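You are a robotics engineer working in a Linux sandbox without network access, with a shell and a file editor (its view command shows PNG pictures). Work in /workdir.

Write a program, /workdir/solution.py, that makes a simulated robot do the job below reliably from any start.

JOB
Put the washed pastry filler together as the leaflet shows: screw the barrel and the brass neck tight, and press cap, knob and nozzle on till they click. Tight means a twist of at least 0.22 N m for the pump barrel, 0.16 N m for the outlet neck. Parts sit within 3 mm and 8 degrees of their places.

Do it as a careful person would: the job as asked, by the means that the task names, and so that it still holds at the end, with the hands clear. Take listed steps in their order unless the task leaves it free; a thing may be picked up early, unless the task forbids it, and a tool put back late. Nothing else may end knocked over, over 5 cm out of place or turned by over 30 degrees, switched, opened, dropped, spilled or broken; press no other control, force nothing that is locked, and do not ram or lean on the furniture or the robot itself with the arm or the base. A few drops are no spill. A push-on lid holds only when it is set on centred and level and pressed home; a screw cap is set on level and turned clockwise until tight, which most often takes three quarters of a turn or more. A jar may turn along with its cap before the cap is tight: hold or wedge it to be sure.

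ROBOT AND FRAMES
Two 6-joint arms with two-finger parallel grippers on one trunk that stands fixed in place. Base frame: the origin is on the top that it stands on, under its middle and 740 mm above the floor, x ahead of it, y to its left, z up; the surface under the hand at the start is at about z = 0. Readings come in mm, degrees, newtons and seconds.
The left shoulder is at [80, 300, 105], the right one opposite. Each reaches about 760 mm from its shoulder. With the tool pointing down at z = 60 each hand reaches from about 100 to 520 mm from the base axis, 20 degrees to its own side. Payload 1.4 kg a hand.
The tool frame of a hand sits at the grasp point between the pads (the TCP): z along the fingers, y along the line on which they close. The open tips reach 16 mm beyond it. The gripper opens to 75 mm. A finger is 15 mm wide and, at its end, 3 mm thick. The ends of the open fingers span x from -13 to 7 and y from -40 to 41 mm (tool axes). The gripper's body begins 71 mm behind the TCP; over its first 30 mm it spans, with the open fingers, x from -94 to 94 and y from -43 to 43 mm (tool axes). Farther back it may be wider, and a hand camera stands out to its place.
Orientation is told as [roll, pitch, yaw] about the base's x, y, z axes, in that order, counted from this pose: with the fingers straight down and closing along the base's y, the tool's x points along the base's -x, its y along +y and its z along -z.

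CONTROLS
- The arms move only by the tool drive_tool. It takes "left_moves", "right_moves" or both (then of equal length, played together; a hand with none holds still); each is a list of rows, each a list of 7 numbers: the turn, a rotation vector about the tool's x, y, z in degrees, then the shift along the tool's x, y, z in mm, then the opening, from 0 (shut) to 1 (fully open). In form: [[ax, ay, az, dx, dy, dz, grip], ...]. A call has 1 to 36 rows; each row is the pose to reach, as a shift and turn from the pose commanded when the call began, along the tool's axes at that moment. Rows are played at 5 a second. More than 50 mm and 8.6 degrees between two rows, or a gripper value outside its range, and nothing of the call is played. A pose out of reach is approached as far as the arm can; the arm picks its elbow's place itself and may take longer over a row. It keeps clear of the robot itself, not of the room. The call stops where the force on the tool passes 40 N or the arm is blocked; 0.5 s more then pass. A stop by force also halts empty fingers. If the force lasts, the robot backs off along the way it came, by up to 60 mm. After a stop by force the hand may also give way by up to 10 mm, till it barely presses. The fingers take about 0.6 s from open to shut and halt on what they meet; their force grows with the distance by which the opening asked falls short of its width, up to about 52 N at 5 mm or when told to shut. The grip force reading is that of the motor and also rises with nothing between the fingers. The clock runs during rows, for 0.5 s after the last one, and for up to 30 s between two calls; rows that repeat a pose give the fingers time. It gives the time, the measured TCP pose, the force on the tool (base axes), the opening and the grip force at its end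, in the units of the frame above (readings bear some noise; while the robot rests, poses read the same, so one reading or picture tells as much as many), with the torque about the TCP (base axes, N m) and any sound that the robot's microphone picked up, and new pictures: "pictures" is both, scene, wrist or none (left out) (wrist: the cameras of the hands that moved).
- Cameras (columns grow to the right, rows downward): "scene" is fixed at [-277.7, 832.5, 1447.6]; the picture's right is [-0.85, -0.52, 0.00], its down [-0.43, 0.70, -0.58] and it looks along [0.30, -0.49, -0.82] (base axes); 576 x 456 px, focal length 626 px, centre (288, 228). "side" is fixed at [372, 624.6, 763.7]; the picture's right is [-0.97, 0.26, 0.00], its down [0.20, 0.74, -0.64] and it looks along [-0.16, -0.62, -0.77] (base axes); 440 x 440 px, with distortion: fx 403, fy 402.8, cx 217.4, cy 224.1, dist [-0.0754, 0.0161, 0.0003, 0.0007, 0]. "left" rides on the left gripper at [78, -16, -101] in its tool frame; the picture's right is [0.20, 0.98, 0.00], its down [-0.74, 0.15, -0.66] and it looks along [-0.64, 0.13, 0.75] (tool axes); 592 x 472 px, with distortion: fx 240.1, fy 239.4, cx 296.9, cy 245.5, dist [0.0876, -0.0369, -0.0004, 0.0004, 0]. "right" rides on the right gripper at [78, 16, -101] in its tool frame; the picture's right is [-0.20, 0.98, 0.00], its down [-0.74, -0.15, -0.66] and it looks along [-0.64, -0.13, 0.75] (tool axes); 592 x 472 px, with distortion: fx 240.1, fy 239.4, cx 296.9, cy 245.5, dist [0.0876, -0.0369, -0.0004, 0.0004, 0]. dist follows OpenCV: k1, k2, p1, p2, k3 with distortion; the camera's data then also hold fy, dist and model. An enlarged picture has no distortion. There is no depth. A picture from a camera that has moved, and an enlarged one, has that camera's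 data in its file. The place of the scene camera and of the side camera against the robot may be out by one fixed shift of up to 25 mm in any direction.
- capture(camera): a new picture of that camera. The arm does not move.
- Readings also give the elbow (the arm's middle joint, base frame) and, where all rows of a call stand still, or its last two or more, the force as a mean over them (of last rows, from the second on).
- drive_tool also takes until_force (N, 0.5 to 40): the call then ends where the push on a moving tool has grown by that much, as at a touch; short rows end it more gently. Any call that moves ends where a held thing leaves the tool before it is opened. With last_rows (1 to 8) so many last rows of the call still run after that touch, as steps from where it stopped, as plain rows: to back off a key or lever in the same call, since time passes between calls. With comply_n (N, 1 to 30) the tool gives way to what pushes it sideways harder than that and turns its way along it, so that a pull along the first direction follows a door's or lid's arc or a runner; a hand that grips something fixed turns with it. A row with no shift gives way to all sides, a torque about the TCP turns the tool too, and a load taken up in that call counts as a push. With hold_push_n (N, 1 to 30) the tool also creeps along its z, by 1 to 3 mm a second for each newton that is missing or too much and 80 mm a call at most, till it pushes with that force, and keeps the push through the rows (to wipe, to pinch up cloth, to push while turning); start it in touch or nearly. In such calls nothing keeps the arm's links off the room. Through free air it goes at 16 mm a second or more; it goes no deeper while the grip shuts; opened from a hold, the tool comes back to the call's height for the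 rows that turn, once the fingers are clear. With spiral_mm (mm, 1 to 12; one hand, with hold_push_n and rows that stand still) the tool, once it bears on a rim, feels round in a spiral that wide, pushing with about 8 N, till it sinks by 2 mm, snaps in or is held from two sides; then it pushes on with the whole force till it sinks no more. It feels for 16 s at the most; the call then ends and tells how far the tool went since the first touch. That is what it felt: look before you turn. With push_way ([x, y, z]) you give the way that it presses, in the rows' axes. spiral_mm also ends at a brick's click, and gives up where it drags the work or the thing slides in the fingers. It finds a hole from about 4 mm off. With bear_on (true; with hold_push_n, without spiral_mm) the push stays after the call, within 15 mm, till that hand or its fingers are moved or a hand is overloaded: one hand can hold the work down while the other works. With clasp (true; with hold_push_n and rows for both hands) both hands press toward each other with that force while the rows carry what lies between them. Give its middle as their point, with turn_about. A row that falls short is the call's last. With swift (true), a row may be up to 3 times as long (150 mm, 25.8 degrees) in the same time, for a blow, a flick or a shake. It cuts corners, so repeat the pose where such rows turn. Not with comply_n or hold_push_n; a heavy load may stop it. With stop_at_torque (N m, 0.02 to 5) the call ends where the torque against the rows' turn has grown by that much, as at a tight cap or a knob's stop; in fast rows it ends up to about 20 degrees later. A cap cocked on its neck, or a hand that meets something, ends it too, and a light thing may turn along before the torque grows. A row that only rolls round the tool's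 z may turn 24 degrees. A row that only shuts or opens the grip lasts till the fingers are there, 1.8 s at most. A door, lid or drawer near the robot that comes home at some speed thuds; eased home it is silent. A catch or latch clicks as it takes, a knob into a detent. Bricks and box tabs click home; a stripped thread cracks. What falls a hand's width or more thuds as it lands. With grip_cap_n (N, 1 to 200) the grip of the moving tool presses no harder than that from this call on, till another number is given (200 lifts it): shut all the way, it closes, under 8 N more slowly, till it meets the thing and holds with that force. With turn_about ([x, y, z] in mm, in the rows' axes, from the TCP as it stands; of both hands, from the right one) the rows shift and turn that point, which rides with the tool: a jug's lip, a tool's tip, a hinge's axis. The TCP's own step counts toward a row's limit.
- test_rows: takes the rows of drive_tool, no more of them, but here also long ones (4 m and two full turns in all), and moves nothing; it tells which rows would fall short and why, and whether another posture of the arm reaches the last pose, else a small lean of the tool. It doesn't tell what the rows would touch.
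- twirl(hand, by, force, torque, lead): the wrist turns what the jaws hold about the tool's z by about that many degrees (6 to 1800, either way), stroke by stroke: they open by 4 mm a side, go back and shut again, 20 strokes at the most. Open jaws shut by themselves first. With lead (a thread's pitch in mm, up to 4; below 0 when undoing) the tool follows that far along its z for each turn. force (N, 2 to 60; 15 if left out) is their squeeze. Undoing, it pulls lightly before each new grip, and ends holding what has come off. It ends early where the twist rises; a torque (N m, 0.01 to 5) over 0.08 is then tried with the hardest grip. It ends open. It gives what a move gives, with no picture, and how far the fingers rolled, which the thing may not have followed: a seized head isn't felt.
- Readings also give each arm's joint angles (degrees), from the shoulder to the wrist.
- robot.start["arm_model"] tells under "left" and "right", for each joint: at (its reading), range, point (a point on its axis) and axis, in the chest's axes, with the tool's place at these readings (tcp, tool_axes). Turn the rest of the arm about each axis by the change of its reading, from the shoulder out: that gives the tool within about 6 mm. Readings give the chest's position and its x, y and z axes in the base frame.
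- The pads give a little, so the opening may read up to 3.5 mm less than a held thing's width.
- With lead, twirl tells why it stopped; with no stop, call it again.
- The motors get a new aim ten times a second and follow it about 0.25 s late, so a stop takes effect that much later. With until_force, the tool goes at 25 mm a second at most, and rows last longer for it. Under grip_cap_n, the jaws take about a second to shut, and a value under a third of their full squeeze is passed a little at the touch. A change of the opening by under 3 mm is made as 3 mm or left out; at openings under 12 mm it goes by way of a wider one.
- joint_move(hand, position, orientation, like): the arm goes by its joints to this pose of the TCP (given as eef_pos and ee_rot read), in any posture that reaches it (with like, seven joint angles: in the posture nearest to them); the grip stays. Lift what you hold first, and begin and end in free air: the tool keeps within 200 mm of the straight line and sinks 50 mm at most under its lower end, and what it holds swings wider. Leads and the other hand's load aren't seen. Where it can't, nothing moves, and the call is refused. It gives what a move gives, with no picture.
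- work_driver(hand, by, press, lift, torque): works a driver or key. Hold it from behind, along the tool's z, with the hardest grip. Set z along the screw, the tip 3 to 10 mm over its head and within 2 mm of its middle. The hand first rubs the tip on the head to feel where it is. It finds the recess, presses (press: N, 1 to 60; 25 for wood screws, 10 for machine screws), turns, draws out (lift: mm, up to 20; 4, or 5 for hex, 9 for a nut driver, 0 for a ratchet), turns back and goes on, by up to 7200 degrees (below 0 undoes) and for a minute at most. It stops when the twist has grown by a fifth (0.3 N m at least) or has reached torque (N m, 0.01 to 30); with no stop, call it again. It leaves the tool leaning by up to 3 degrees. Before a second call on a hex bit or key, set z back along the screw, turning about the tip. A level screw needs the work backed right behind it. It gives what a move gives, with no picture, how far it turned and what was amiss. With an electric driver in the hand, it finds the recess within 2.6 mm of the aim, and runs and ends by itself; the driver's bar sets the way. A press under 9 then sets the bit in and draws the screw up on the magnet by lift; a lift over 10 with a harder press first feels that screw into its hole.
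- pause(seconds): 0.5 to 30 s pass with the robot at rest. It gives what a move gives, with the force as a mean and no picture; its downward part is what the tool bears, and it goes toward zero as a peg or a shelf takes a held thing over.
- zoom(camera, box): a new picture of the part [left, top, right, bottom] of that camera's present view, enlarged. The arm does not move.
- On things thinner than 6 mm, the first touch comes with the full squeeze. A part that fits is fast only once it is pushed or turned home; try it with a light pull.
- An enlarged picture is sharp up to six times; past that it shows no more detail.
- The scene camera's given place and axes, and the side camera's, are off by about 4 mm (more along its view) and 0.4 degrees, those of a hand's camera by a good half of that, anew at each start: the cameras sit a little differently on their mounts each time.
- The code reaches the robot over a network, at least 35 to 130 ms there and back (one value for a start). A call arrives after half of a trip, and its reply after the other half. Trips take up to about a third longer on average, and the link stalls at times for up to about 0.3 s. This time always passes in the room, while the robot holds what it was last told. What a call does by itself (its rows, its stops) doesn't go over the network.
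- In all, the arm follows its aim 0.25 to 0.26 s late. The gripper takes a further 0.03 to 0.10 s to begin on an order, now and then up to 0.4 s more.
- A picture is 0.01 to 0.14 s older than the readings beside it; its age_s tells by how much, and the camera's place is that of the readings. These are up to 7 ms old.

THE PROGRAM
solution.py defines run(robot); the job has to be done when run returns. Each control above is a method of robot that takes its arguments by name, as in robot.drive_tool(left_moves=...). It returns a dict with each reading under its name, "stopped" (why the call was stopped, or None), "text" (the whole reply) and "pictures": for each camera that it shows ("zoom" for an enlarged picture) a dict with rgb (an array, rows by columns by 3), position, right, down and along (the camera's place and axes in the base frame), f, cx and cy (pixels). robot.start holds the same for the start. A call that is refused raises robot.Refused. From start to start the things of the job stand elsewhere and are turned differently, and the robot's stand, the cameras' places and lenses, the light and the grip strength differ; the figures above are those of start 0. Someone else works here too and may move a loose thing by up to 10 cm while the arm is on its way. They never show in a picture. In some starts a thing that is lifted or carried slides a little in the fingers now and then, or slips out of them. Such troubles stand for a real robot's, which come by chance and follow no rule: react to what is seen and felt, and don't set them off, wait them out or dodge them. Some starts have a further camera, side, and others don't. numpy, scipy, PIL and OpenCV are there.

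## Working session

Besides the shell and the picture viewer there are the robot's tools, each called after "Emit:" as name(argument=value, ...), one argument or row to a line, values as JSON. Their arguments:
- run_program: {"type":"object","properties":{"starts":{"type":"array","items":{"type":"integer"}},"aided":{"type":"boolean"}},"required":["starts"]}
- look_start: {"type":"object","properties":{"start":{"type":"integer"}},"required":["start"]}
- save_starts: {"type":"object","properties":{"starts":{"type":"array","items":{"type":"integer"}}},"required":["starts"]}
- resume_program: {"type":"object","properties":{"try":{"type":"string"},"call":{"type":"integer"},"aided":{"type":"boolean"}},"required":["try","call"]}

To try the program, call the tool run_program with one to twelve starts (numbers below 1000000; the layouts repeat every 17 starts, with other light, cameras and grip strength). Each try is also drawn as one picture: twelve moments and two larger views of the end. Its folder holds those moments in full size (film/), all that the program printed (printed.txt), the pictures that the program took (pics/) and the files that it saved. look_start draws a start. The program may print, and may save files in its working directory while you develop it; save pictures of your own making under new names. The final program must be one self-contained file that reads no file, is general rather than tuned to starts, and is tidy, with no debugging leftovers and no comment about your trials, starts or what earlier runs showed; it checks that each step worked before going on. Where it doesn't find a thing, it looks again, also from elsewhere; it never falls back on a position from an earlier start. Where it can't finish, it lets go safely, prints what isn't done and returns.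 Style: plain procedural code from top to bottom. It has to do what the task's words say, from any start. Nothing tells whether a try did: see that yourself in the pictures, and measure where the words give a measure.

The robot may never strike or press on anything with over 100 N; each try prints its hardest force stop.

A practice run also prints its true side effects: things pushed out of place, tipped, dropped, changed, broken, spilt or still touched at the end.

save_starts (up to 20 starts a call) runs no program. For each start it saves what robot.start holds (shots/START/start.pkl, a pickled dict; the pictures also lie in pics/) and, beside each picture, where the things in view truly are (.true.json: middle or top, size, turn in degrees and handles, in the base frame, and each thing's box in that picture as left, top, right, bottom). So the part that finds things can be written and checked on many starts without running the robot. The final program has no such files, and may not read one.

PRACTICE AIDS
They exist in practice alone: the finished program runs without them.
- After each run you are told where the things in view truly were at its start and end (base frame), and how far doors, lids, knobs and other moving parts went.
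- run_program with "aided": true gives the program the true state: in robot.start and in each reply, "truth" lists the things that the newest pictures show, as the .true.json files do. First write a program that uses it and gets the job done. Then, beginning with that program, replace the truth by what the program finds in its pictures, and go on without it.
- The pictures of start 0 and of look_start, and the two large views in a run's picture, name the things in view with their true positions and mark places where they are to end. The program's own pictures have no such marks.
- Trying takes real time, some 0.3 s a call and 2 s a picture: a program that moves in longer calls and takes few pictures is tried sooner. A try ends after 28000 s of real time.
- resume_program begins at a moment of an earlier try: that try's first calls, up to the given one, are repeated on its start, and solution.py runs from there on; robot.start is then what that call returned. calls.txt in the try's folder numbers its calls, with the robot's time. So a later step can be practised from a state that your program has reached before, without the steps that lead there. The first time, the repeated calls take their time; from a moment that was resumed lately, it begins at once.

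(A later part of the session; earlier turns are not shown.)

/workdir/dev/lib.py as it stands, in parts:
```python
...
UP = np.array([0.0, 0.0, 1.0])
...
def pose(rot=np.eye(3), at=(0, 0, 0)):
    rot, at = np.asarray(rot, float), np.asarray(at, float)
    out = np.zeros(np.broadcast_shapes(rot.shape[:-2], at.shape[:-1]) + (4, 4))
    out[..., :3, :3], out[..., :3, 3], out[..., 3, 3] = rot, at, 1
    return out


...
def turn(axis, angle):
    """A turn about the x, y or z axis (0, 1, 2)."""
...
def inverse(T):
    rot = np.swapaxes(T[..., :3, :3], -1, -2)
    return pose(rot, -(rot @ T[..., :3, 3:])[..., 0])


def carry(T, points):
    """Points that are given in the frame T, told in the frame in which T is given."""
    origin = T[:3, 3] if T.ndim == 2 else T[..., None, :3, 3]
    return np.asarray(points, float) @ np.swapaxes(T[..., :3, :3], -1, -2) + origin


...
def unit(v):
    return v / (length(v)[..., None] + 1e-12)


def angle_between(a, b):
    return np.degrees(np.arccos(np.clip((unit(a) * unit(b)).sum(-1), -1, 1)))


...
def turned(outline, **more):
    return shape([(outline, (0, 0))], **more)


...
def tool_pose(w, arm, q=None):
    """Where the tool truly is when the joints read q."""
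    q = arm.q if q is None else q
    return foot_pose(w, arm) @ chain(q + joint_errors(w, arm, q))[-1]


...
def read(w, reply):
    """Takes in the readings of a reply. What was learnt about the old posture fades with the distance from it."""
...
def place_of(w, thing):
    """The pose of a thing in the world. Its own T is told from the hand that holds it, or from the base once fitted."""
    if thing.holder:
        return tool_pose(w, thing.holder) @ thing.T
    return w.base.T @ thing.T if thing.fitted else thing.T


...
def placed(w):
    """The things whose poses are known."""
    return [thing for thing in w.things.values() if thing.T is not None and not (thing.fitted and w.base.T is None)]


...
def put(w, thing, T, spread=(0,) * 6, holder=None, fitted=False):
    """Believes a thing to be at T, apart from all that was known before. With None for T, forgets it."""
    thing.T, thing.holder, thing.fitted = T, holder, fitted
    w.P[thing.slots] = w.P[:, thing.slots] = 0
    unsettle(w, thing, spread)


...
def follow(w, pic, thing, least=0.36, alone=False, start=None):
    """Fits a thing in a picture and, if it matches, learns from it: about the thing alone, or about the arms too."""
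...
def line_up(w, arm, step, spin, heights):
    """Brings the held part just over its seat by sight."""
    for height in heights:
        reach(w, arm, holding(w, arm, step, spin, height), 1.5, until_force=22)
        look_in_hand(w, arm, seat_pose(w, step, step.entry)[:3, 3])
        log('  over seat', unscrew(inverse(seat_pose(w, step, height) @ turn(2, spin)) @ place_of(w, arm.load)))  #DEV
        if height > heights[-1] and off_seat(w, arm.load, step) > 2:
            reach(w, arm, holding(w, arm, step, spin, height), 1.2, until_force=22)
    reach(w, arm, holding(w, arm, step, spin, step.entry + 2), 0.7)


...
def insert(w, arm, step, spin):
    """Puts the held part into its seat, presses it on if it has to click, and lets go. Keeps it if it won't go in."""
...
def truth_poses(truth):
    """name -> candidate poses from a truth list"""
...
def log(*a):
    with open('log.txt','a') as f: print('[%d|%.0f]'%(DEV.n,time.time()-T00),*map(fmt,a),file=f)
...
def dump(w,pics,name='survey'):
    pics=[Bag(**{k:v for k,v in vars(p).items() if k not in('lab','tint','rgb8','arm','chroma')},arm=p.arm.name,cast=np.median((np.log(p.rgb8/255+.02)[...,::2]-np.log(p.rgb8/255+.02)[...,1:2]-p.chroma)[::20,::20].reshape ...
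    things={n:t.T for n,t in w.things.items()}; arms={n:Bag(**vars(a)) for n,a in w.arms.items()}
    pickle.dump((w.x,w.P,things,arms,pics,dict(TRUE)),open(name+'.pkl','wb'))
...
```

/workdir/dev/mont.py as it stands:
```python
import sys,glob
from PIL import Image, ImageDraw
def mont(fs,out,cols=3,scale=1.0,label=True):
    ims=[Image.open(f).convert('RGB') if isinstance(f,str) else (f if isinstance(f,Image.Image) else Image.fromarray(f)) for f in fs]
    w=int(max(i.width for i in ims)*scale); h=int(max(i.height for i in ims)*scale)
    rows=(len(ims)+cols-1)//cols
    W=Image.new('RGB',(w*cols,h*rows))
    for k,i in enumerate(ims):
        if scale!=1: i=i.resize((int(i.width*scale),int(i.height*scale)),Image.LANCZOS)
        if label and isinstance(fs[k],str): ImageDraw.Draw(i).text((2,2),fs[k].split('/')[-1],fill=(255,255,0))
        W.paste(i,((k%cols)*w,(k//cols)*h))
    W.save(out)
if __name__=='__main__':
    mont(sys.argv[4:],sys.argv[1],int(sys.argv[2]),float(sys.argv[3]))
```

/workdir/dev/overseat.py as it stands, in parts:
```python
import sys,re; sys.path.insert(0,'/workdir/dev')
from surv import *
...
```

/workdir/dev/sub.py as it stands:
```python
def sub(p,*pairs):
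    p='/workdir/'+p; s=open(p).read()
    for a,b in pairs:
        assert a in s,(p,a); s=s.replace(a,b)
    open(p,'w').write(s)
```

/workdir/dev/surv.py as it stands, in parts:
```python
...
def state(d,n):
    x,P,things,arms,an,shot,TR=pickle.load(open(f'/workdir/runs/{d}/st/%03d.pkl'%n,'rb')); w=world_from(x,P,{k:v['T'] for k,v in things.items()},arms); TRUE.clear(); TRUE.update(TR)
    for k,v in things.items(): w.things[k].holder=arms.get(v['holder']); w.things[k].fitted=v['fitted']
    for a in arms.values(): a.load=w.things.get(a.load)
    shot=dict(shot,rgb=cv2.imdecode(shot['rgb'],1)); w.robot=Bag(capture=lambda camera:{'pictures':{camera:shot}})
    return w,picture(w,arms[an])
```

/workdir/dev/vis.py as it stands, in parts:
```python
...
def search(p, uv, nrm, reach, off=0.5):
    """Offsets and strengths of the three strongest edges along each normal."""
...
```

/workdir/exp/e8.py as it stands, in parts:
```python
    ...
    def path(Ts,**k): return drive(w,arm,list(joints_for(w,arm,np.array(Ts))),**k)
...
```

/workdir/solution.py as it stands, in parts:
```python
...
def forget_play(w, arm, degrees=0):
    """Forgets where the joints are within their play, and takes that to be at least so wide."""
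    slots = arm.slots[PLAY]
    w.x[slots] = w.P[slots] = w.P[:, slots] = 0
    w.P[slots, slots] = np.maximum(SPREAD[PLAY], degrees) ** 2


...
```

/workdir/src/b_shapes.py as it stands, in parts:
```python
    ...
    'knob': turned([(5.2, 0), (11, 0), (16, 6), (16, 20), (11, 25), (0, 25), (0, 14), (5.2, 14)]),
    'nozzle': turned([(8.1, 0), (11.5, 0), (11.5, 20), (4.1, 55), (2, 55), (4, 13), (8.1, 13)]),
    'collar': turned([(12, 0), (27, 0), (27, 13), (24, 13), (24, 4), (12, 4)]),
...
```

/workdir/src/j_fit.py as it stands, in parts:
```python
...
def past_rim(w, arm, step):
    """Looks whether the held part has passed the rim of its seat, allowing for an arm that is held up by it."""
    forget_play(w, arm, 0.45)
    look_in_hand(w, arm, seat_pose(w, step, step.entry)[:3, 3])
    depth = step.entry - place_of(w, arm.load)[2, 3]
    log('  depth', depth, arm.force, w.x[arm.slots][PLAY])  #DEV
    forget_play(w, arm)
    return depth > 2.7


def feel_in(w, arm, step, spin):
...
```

View /tmp/m.png

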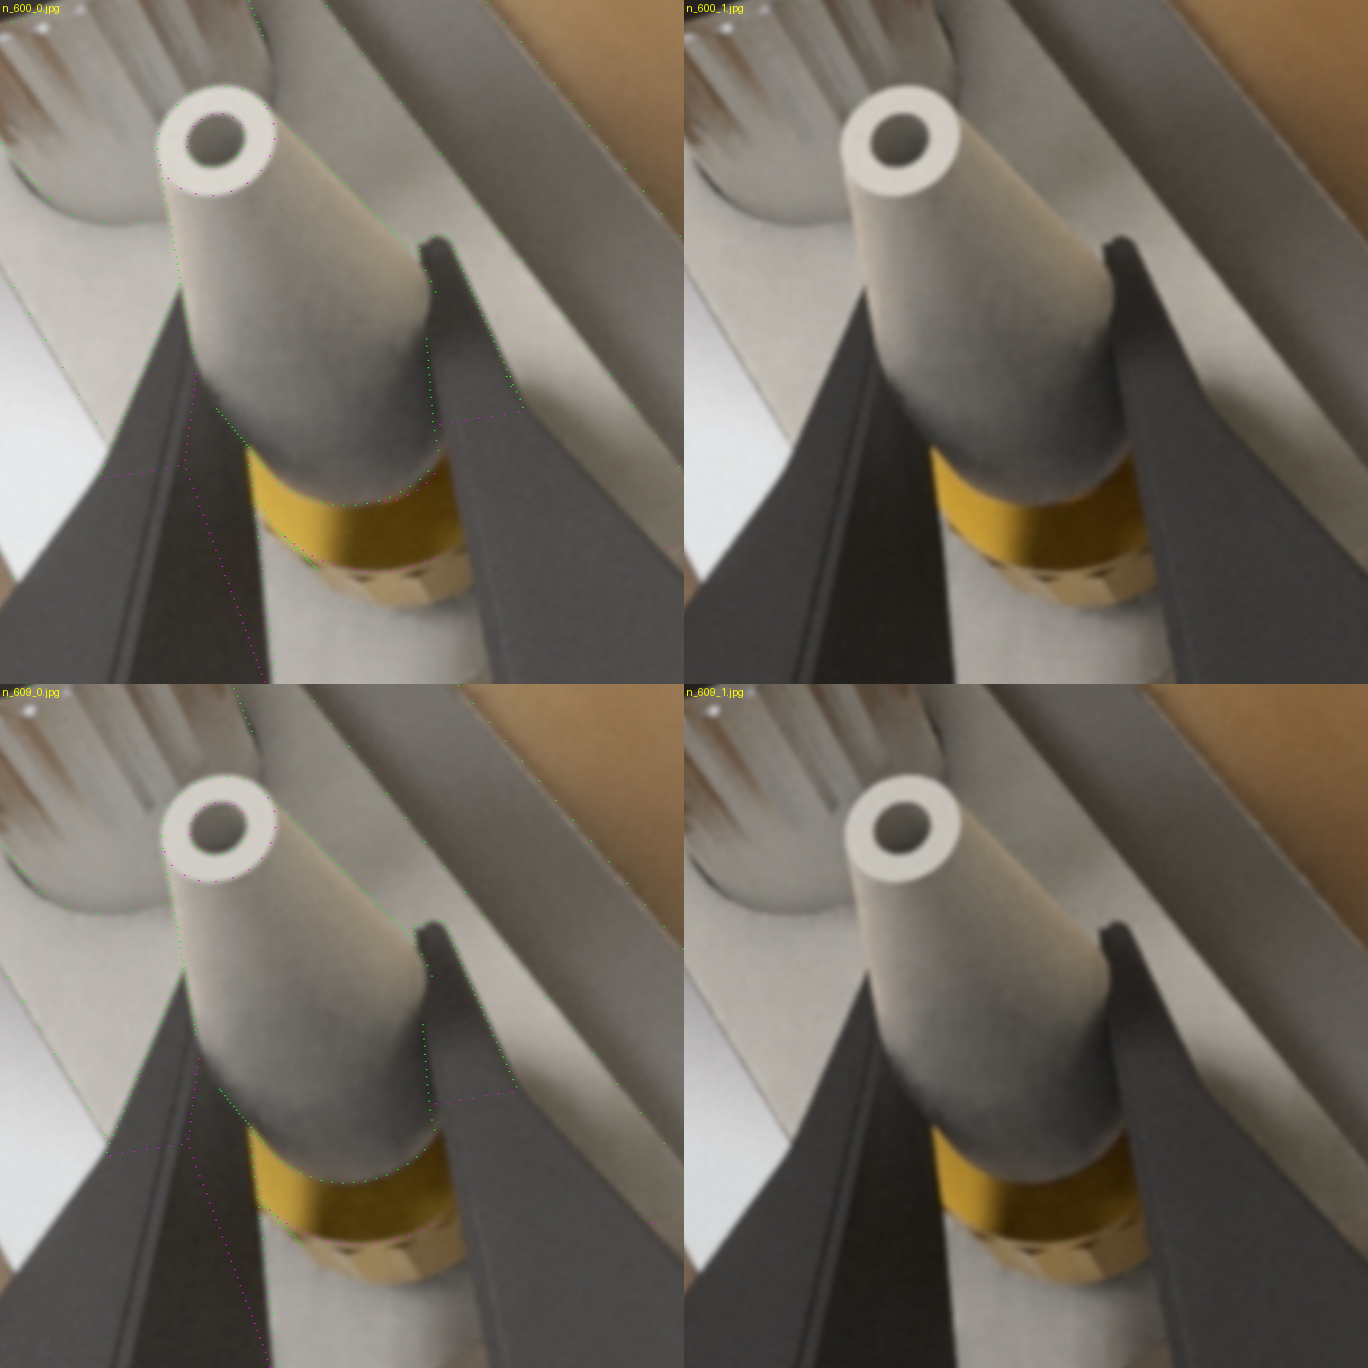

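```bash
cd /workdir; export OMP_NUM_THREADS=1 OPENBLAS_NUM_THREADS=1; cat > /tmp/n2.py <<'E'
import sys,glob,pickle,re,time,os; sys.path.insert(0,'/workdir/dev')
from surv import *
import lib
lib.log=lambda *a:None; lib.snap=lambda *a:None
S=[]
for f in sorted(glob.glob('/workdir/runs/0[34]*/log.txt')):
    d=f.split('/')[-2]
    if int(d[:3])<31 or not os.path.isdir(f[:-7]+'st'): continue
    L=open(f).read().split('\n'); ns=[]
    for a,b in zip(L,L[1:]):
        if 'see nozzle' in a and ('over seat' in b): ns.append(int(re.match(r'\[(\d+)',a).group(1)))
    for n in ns[:2]:
        try: w,pic=state(d,n)
        except Exception as e: continue
        th=w.things['nozzle']
        if not th.holder or 'nozzle' not in TRUE: continue
        m=sum(follow(w,pic,t).good for t in [w.base]+[t for t in placed(w) if t.fitted])
        S.append((d,n,w,pic,dict(TRUE),m))
print(len(S))
shapes={
 'now':[(8.1, 0), (11.5, 0), (11.5, 20), (4.1, 55), (2, 55), (4, 13), (8.1, 13)],
 'tip4.3':[(8.1, 0), (11.5, 0), (11.5, 20), (4.3, 55), (2, 55), (4, 13), (8.1, 13)],
 'r11.7':[(8.1, 0), (11.7, 0), (11.7, 20), (4.1, 55), (2, 55), (4, 13), (8.1, 13)],
 'both':[(8.1, 0), (11.7, 0), (11.7, 20), (4.2, 55), (2.05, 55), (4, 13), (8.1, 13)],
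 'long':[(8.1, 0), (11.5, 0), (11.5, 20), (4.1, 56), (2, 56), (4, 13), (8.1, 13)],
 'sh21':[(8.1, 0), (11.5, 0), (11.5, 21.5), (4.1, 55), (2, 55), (4, 13), (8.1, 13)],
 'sh18':[(8.1, 0), (11.5, 0), (11.5, 18.5), (4.1, 55), (2, 55), (4, 13), (8.1, 13)],
}
pickle.dump(None,open('/tmp/x','wb'))
for name,o in shapes.items():
    body=turned(o); E=[]
    for d,n,w,pic,TR,m in S:
        th=w.things['nozzle']; TRUE.clear(); TRUE.update(TR); keep=(w.x.copy(),w.P.copy(),{k:t.T for k,t in w.things.items()}); th.body=body
        for sp in ([3,.5,3,1.5,4,1.5],[2,.5,2,1,3,1]):
            put(w,th,th.T,sp,holder=th.holder); f=follow(w,pic,th,0.2)
        B=truth_poses([TRUE['base']])['base'][0]; T=place_of(w,th)
        if w.base.T[:3,0]@B[:3,0]<0: B=B@turn(2,180)
        e=w.base.T[:3,:3]@(carry(inverse(w.base.T),carry(T,[0,0,27.5]))-carry(inverse(B),TRUE['nozzle']['centre']))
        v=pic.pose[:3,3]-T[:3,3]; h=unit(v*[1,1,0]); 
        E.append([e@h,e@np.cross(UP,h),e[2],f.match,angle_between(-tool_pose(w,th.holder)[:3,2],UP),m])
        w.x,w.P=keep[:2]
        for k,t in w.things.items(): t.T=keep[2][k]
    E=np.array(E)
    for lab,sel in (('lean>45',E[:,4]>45),('lean<45',E[:,4]<=45)):
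        print(name,lab,sel.sum(),'median',np.median(E[sel],0).round(2),'mean match %.3f'%E[sel,3].mean(),'sd',(1.48*np.median(np.abs(E[sel]-np.median(E[sel],0)),0))[:3].round(2),flush=True)
E
timeout 570 python3 /tmp/n2.py
```

```text
78
now lean>45 78 median [ 0.64  0.3   1.97  0.7  58.07  2.  ] mean match 0.656 sd [0.4  0.43 0.67]
now lean<45 0 median [nan nan nan nan nan nan] mean match nan sd [nan nan nan]
tip4.3 lean>45 78 median [ 0.11  0.3   0.79  0.71 58.07  2.  ] mean match 0.668 sd [0.36 0.42 0.67]
tip4.3 lean<45 0 median [nan nan nan nan nan nan] mean match nan sd [nan nan nan]
r11.7 lean>45 78 median [-0.03  0.31  0.74  0.72 58.07  2.  ] mean match 0.649 sd [0.47 0.43 0.72]
r11.7 lean<45 0 median [nan nan nan nan nan nan] mean match nan sd [nan nan nan]
both lean>45 78 median [-0.31  0.32  0.11  0.76 58.07  2.  ] mean match 0.677 sd [0.43 0.43 0.67]
both lean<45 0 median [nan nan nan nan nan nan] mean match nan sd [nan nan nan]
long lean>45 78 median [ 0.82  0.3   1.82  0.7  58.07  2.  ] mean match 0.660 sd [0.44 0.42 0.66]
long lean<45 0 median [nan nan nan nan nan nan] mean match nan sd [nan nan nan]
sh21 lean>45 78 median [-0.03  0.3   0.42  0.68 58.07  2.  ] mean match 0.635 sd [0.42 0.44 0.63]
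sh21 lean<45 0 median [nan nan nan nan nan nan] mean match nan sd [nan nan nan]
sh18 lean>45 78 median [ 1.23  0.31  3.45  0.7  58.07  2.  ] mean match 0.652 sd [0.46 0.41 0.71]
sh18 lean<45 0 median [nan nan nan nan nan nan] mean match nan sd [nan nan nan]
numpy/_core/fromnumeric.py:3860: RuntimeWarning: Mean of empty slice.
  return _methods._mean(a, axis=axis, dtype=dtype,
numpy/_core/_methods.py:136: RuntimeWarning: invalid value encountered in divide
  ret = um.true_divide(
/tmp/n2.py:45: RuntimeWarning: Mean of empty slice.
  print(name,lab,sel.sum(),'median',np.median(E[sel],0).round(2),'mean match %.3f'%E[sel,3].mean(),'sd',(1.48*np.median(np.abs(E[sel]-np.median(E[sel],0)),0))[:3].round(2),flush=True)
numpy/_core/_methods.py:144: RuntimeWarning: invalid value encountered in scalar divide
  ret = ret.dtype.type(ret / rcount)
```

```bash
cd /workdir; export OMP_NUM_THREADS=1 OPENBLAS_NUM_THREADS=1; python3 - <<'E'
s=open('/tmp/n2.py').read()
a=s.index("shapes={"); b=s.index("pickle.dump(None")
s=s[:a]+'''def sh(r=11.5,h=20,t=4.1,L=55,i=2): return [(8.1,0),(r,0),(r,h),(t,L),(i,L),(4,13),(8.1,13)]
import json
shapes={str(k):sh(**k) for k in json.loads(sys.argv[1])}
'''+s[b:]
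s=s.replace("(('lean>45',E[:,4]>45),('lean<45',E[:,4]<=45))","(('',E[:,4]>45),)")
open('/tmp/n3.py','w').write(s)
E
(python3 /tmp/n3.py '[{"r":11.6,"t":4.2,"i":2.05},{"r":11.6,"t":4.25,"i":2.1},{"r":11.6,"t":4.3,"i":2.1},{"r":11.6,"t":4.2,"i":2.2},{"r":11.6,"t":4.2,"i":2.0},{"r":11.5,"t":4.25,"i":2.1},{"r":11.7,"t":4.25,"i":2.1},{"r":11.7,"t":4.3,"i":2.1,"h":19}]' > /tmp/o1.txt &) ; python3 /tmp/n3.py '[{"r":11.6,"t":4.2,"i":2.05,"h":19.5},{"r":11.6,"t":4.2,"i":2.05,"h":20.5},{"r":11.6,"t":4.2,"i":2.05,"L":55.5},{"r":11.6,"t":4.2,"i":2.05,"L":54.5},{"r":11.65,"t":4.2,"i":2.05},{"r":11.65,"t":4.25,"i":2.05,"h":19.5},{"r":11.55,"t":4.2,"i":2.05}]'; sleep 10; cat /tmp/o1.txt
```

```text
78
{'r': 11.6, 't': 4.2, 'i': 2.05, 'h': 19.5}  78 median [ 0.25  0.31  1.2   0.73 58.07  2.  ] mean match 0.680 sd [0.41 0.43 0.69]
{'r': 11.6, 't': 4.2, 'i': 2.05, 'h': 20.5}  78 median [-0.21  0.3   0.2   0.74 58.07  2.  ] mean match 0.677 sd [0.4  0.43 0.66]
{'r': 11.6, 't': 4.2, 'i': 2.05, 'L': 55.5}  78 median [ 0.11  0.31  0.6   0.74 58.07  2.  ] mean match 0.681 sd [0.42 0.42 0.7 ]
{'r': 11.6, 't': 4.2, 'i': 2.05, 'L': 54.5}  78 median [-0.1   0.31  0.78  0.73 58.07  2.  ] mean match 0.675 sd [0.39 0.43 0.72]
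{'r': 11.65, 't': 4.2, 'i': 2.05}  78 median [-0.17  0.31  0.36  0.75 58.07  2.  ] mean match 0.680 sd [0.4  0.43 0.65]
{'r': 11.65, 't': 4.25, 'i': 2.05, 'h': 19.5}  78 median [-0.07  0.31  0.57  0.75 58.07  2.  ] mean match 0.684 sd [0.41 0.42 0.62]
{'r': 11.55, 't': 4.2, 'i': 2.05}  78 median [ 0.2   0.3   1.    0.73 58.07  2.  ] mean match 0.680 sd [0.39 0.42 0.7 ]
78
{'r': 11.6, 't': 4.2, 'i': 2.05}  78 median [ 0.01  0.31  0.68  0.73 58.07  2.  ] mean match 0.679 sd [0.39 0.43 0.68]
{'r': 11.6, 't': 4.25, 'i': 2.1}  78 median [-0.17  0.3   0.31  0.74 58.07  2.  ] mean match 0.684 sd [0.4  0.43 0.65]
{'r': 11.6, 't': 4.3, 'i': 2.1}  78 median [-0.3   0.3   0.04  0.75 58.07  2.  ] mean match 0.685 sd [0.42 0.43 0.64]
{'r': 11.6, 't': 4.2, 'i': 2.2}  78 median [-0.11  0.31  0.46  0.73 58.07  2.  ] mean match 0.675 sd [0.4  0.43 0.65]
{'r': 11.6, 't': 4.2, 'i': 2.0}  78 median [ 0.05  0.31  0.76  0.73 58.07  2.  ] mean match 0.674 sd [0.4  0.43 0.7 ]
{'r': 11.5, 't': 4.25, 'i': 2.1}  78 median [ 0.18  0.3   0.94  0.72 58.07  2.  ] mean match 0.675 sd [0.37 0.42 0.68]
{'r': 11.7, 't': 4.25, 'i': 2.1}  78 median [-0.5   0.32 -0.29  0.77 58.07  2.  ] mean match 0.686 sd [0.4  0.43 0.65]
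{'r': 11.7, 't': 4.3, 'i': 2.1, 'h': 19}  78 median [-0.19  0.31  0.37  0.76 58.07  2.  ] mean match 0.682 sd [0.4  0.44 0.65]
```

```bash
cd /workdir; sed -i "s/'nozzle': turned(\[(8.1, 0), (11.5, 0), (11.5, 20), (4.1, 55), (2, 55)/'nozzle': turned([(8.1, 0), (11.6, 0), (11.6, 20), (4.25, 55), (2.1, 55)/" src/b_shapes.py; grep -n "'nozzle': turned" src/b_shapes.py; python3 - <<'E'
import glob,re,numpy as np,collections
R=collections.defaultdict(list)
for f in sorted(glob.glob('/workdir/runs/0[34]*/log.txt')):
    if int(f.split('/')[-2][:3])<31: continue
    L=open(f).read().split('\n')
    for a,b in zip(L,L[1:]):
        m=re.search(r'see (nozzle|knob) \(.*\) \d+ \[([^\]]*)\] tilt',a); k=re.search(r'depth (\S+)',b)
        if m and k:
            est=float(k.group(1)); ez=float(m.group(2).split()[2]); R[m.group(1)].append((est,est+ez))
for n,r in R.items():
    r=np.array(r); sh=1.66 if n=='nozzle' else 0
    print(n,len(r))
    for lo,hi in ((-9,0),(0,1),(1,2),(2,3),(3,4),(4,5),(5,20)):
        s=r[(r[:,1]>lo+.01)&(r[:,1]<=hi+.01),0]+sh
        if len(s): print('  true',lo,hi,len(s),np.percentile(s,[0,10,50,90,100]).round(1))
E
```

```text
91:    'nozzle': turned([(8.1, 0), (11.6, 0), (11.6, 20), (4.25, 55), (2.1, 55), (4, 13), (8.1, 13)]),
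knob 58
  true -9 0 3 [-1.9 -1.9 -1.9 -1.8 -1.8]
  true 0 1 4 [-0.5 -0.5 -0.4 -0.2 -0.2]
  true 5 20 39 [4.2 6.2 7.5 8.9 9.5]
nozzle 221
  true -9 0 1 [-1.6 -1.6 -1.6 -1.6 -1.6]
  true 0 1 24 [-1.7 -1.6 -0.3  0.5  0.6]
  true 1 2 53 [-1.  -0.4  0.1  0.6  1.5]
  true 2 3 37 [-0.1  0.5  1.5  2.2  3. ]
  true 3 4 15 [1.8 1.8 2.  3.3 4.6]
  true 4 5 47 [2.2 2.7 3.4 4.5 5. ]
  true 5 20 44 [3.4 3.5 5.  5.8 6.6]
```

```bash
cd /workdir; cat > /tmp/e3.py <<'E'
import sys; sys.path.insert(0,'/workdir/dev')
from sub import sub
sub('src/j_fit.py',
("""    forget_play(w, arm)
    return depth > 2.7
""","""    forget_play(w, arm)
    # The nozzle has only a short way to go before it needs pressing.
    return depth > (1.9 if step.name == 'nozzle' else 2.7)
"""))
E
python3 /tmp/e3.py; cat exp/none.py; cat build.py; cat > exp/again.py <<'E'
_do_step=do_step; _failed=set()
def do_step(w,step):
    key=int(round(w.robot.start['left_eef_pos'][2]*10+w.robot.start['right_eef_pos'][0]*10))%6
    at={0:('ball','piston'),1:('barrel','cover'),2:('collar',)}.get(key,())
    if step.name in at and step.name not in _failed:
        _failed.add(step.name); log('FORCED ROUND'); return False
    return _do_step(w,step)
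E
python3 build.py exp/again.py; tail -12 solution.py; python3 -c "import ast;ast.parse(open('/workdir/solution.py').read())"
```

```text
#!/usr/bin/env python3
"""build.py [final] [main file]: joins src/*.py into solution.py (lines marked #DEV are dropped in the final one)"""
import sys,glob,re
final='final' in sys.argv
mains=[a for a in sys.argv[1:] if a.endswith('.py')]
txt=''.join(open(f).read() for f in sorted(glob.glob('/workdir/src/[a-z]_*.py')))
if final:
    txt=''.join(l for l in txt.splitlines(True) if '#DEV' not in l).rstrip()+'\n'
else:
    txt+='\n'+open('/workdir/dev/hooks.py').read()
    open('/workdir/dev/lib.py','w').write(txt)
    for m in mains: txt+='\n'+open(m).read()
if final or mains: open('/workdir/solution.py','w').write(txt)
compile(txt,'s','exec'); print(len(txt.splitlines()),'lines')
2445 lines
        kind=name.rstrip(' 2'); v=things[name]
        w.things[name]=Bag(name=name,kind=kind,body=SHAPES[kind],colour=LOOKS[kind][0],slots=np.arange(6)+72+6*i,T=v['T'],holder=arms.get(v['holder']),fitted=v['fitted'],fast=v.get('fast',False),tried=[],not_at=[],seen_from=[])
    for a in arms.values(): a.load=w.things.get(a.load); a.lead=getattr(a,'lead',a.aim-a.q)
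    w.base=w.things['base']; return w

_do_step=do_step; _failed=set()
def do_step(w,step):
    key=int(round(w.robot.start['left_eef_pos'][2]*10+w.robot.start['right_eef_pos'][0]*10))%6
    at={0:('ball','piston'),1:('barrel','cover'),2:('collar',)}.get(key,())
    if step.name in at and step.name not in _failed:
        _failed.add(step.name); log('FORCED ROUND'); return False
    return _do_step(w,step)
```

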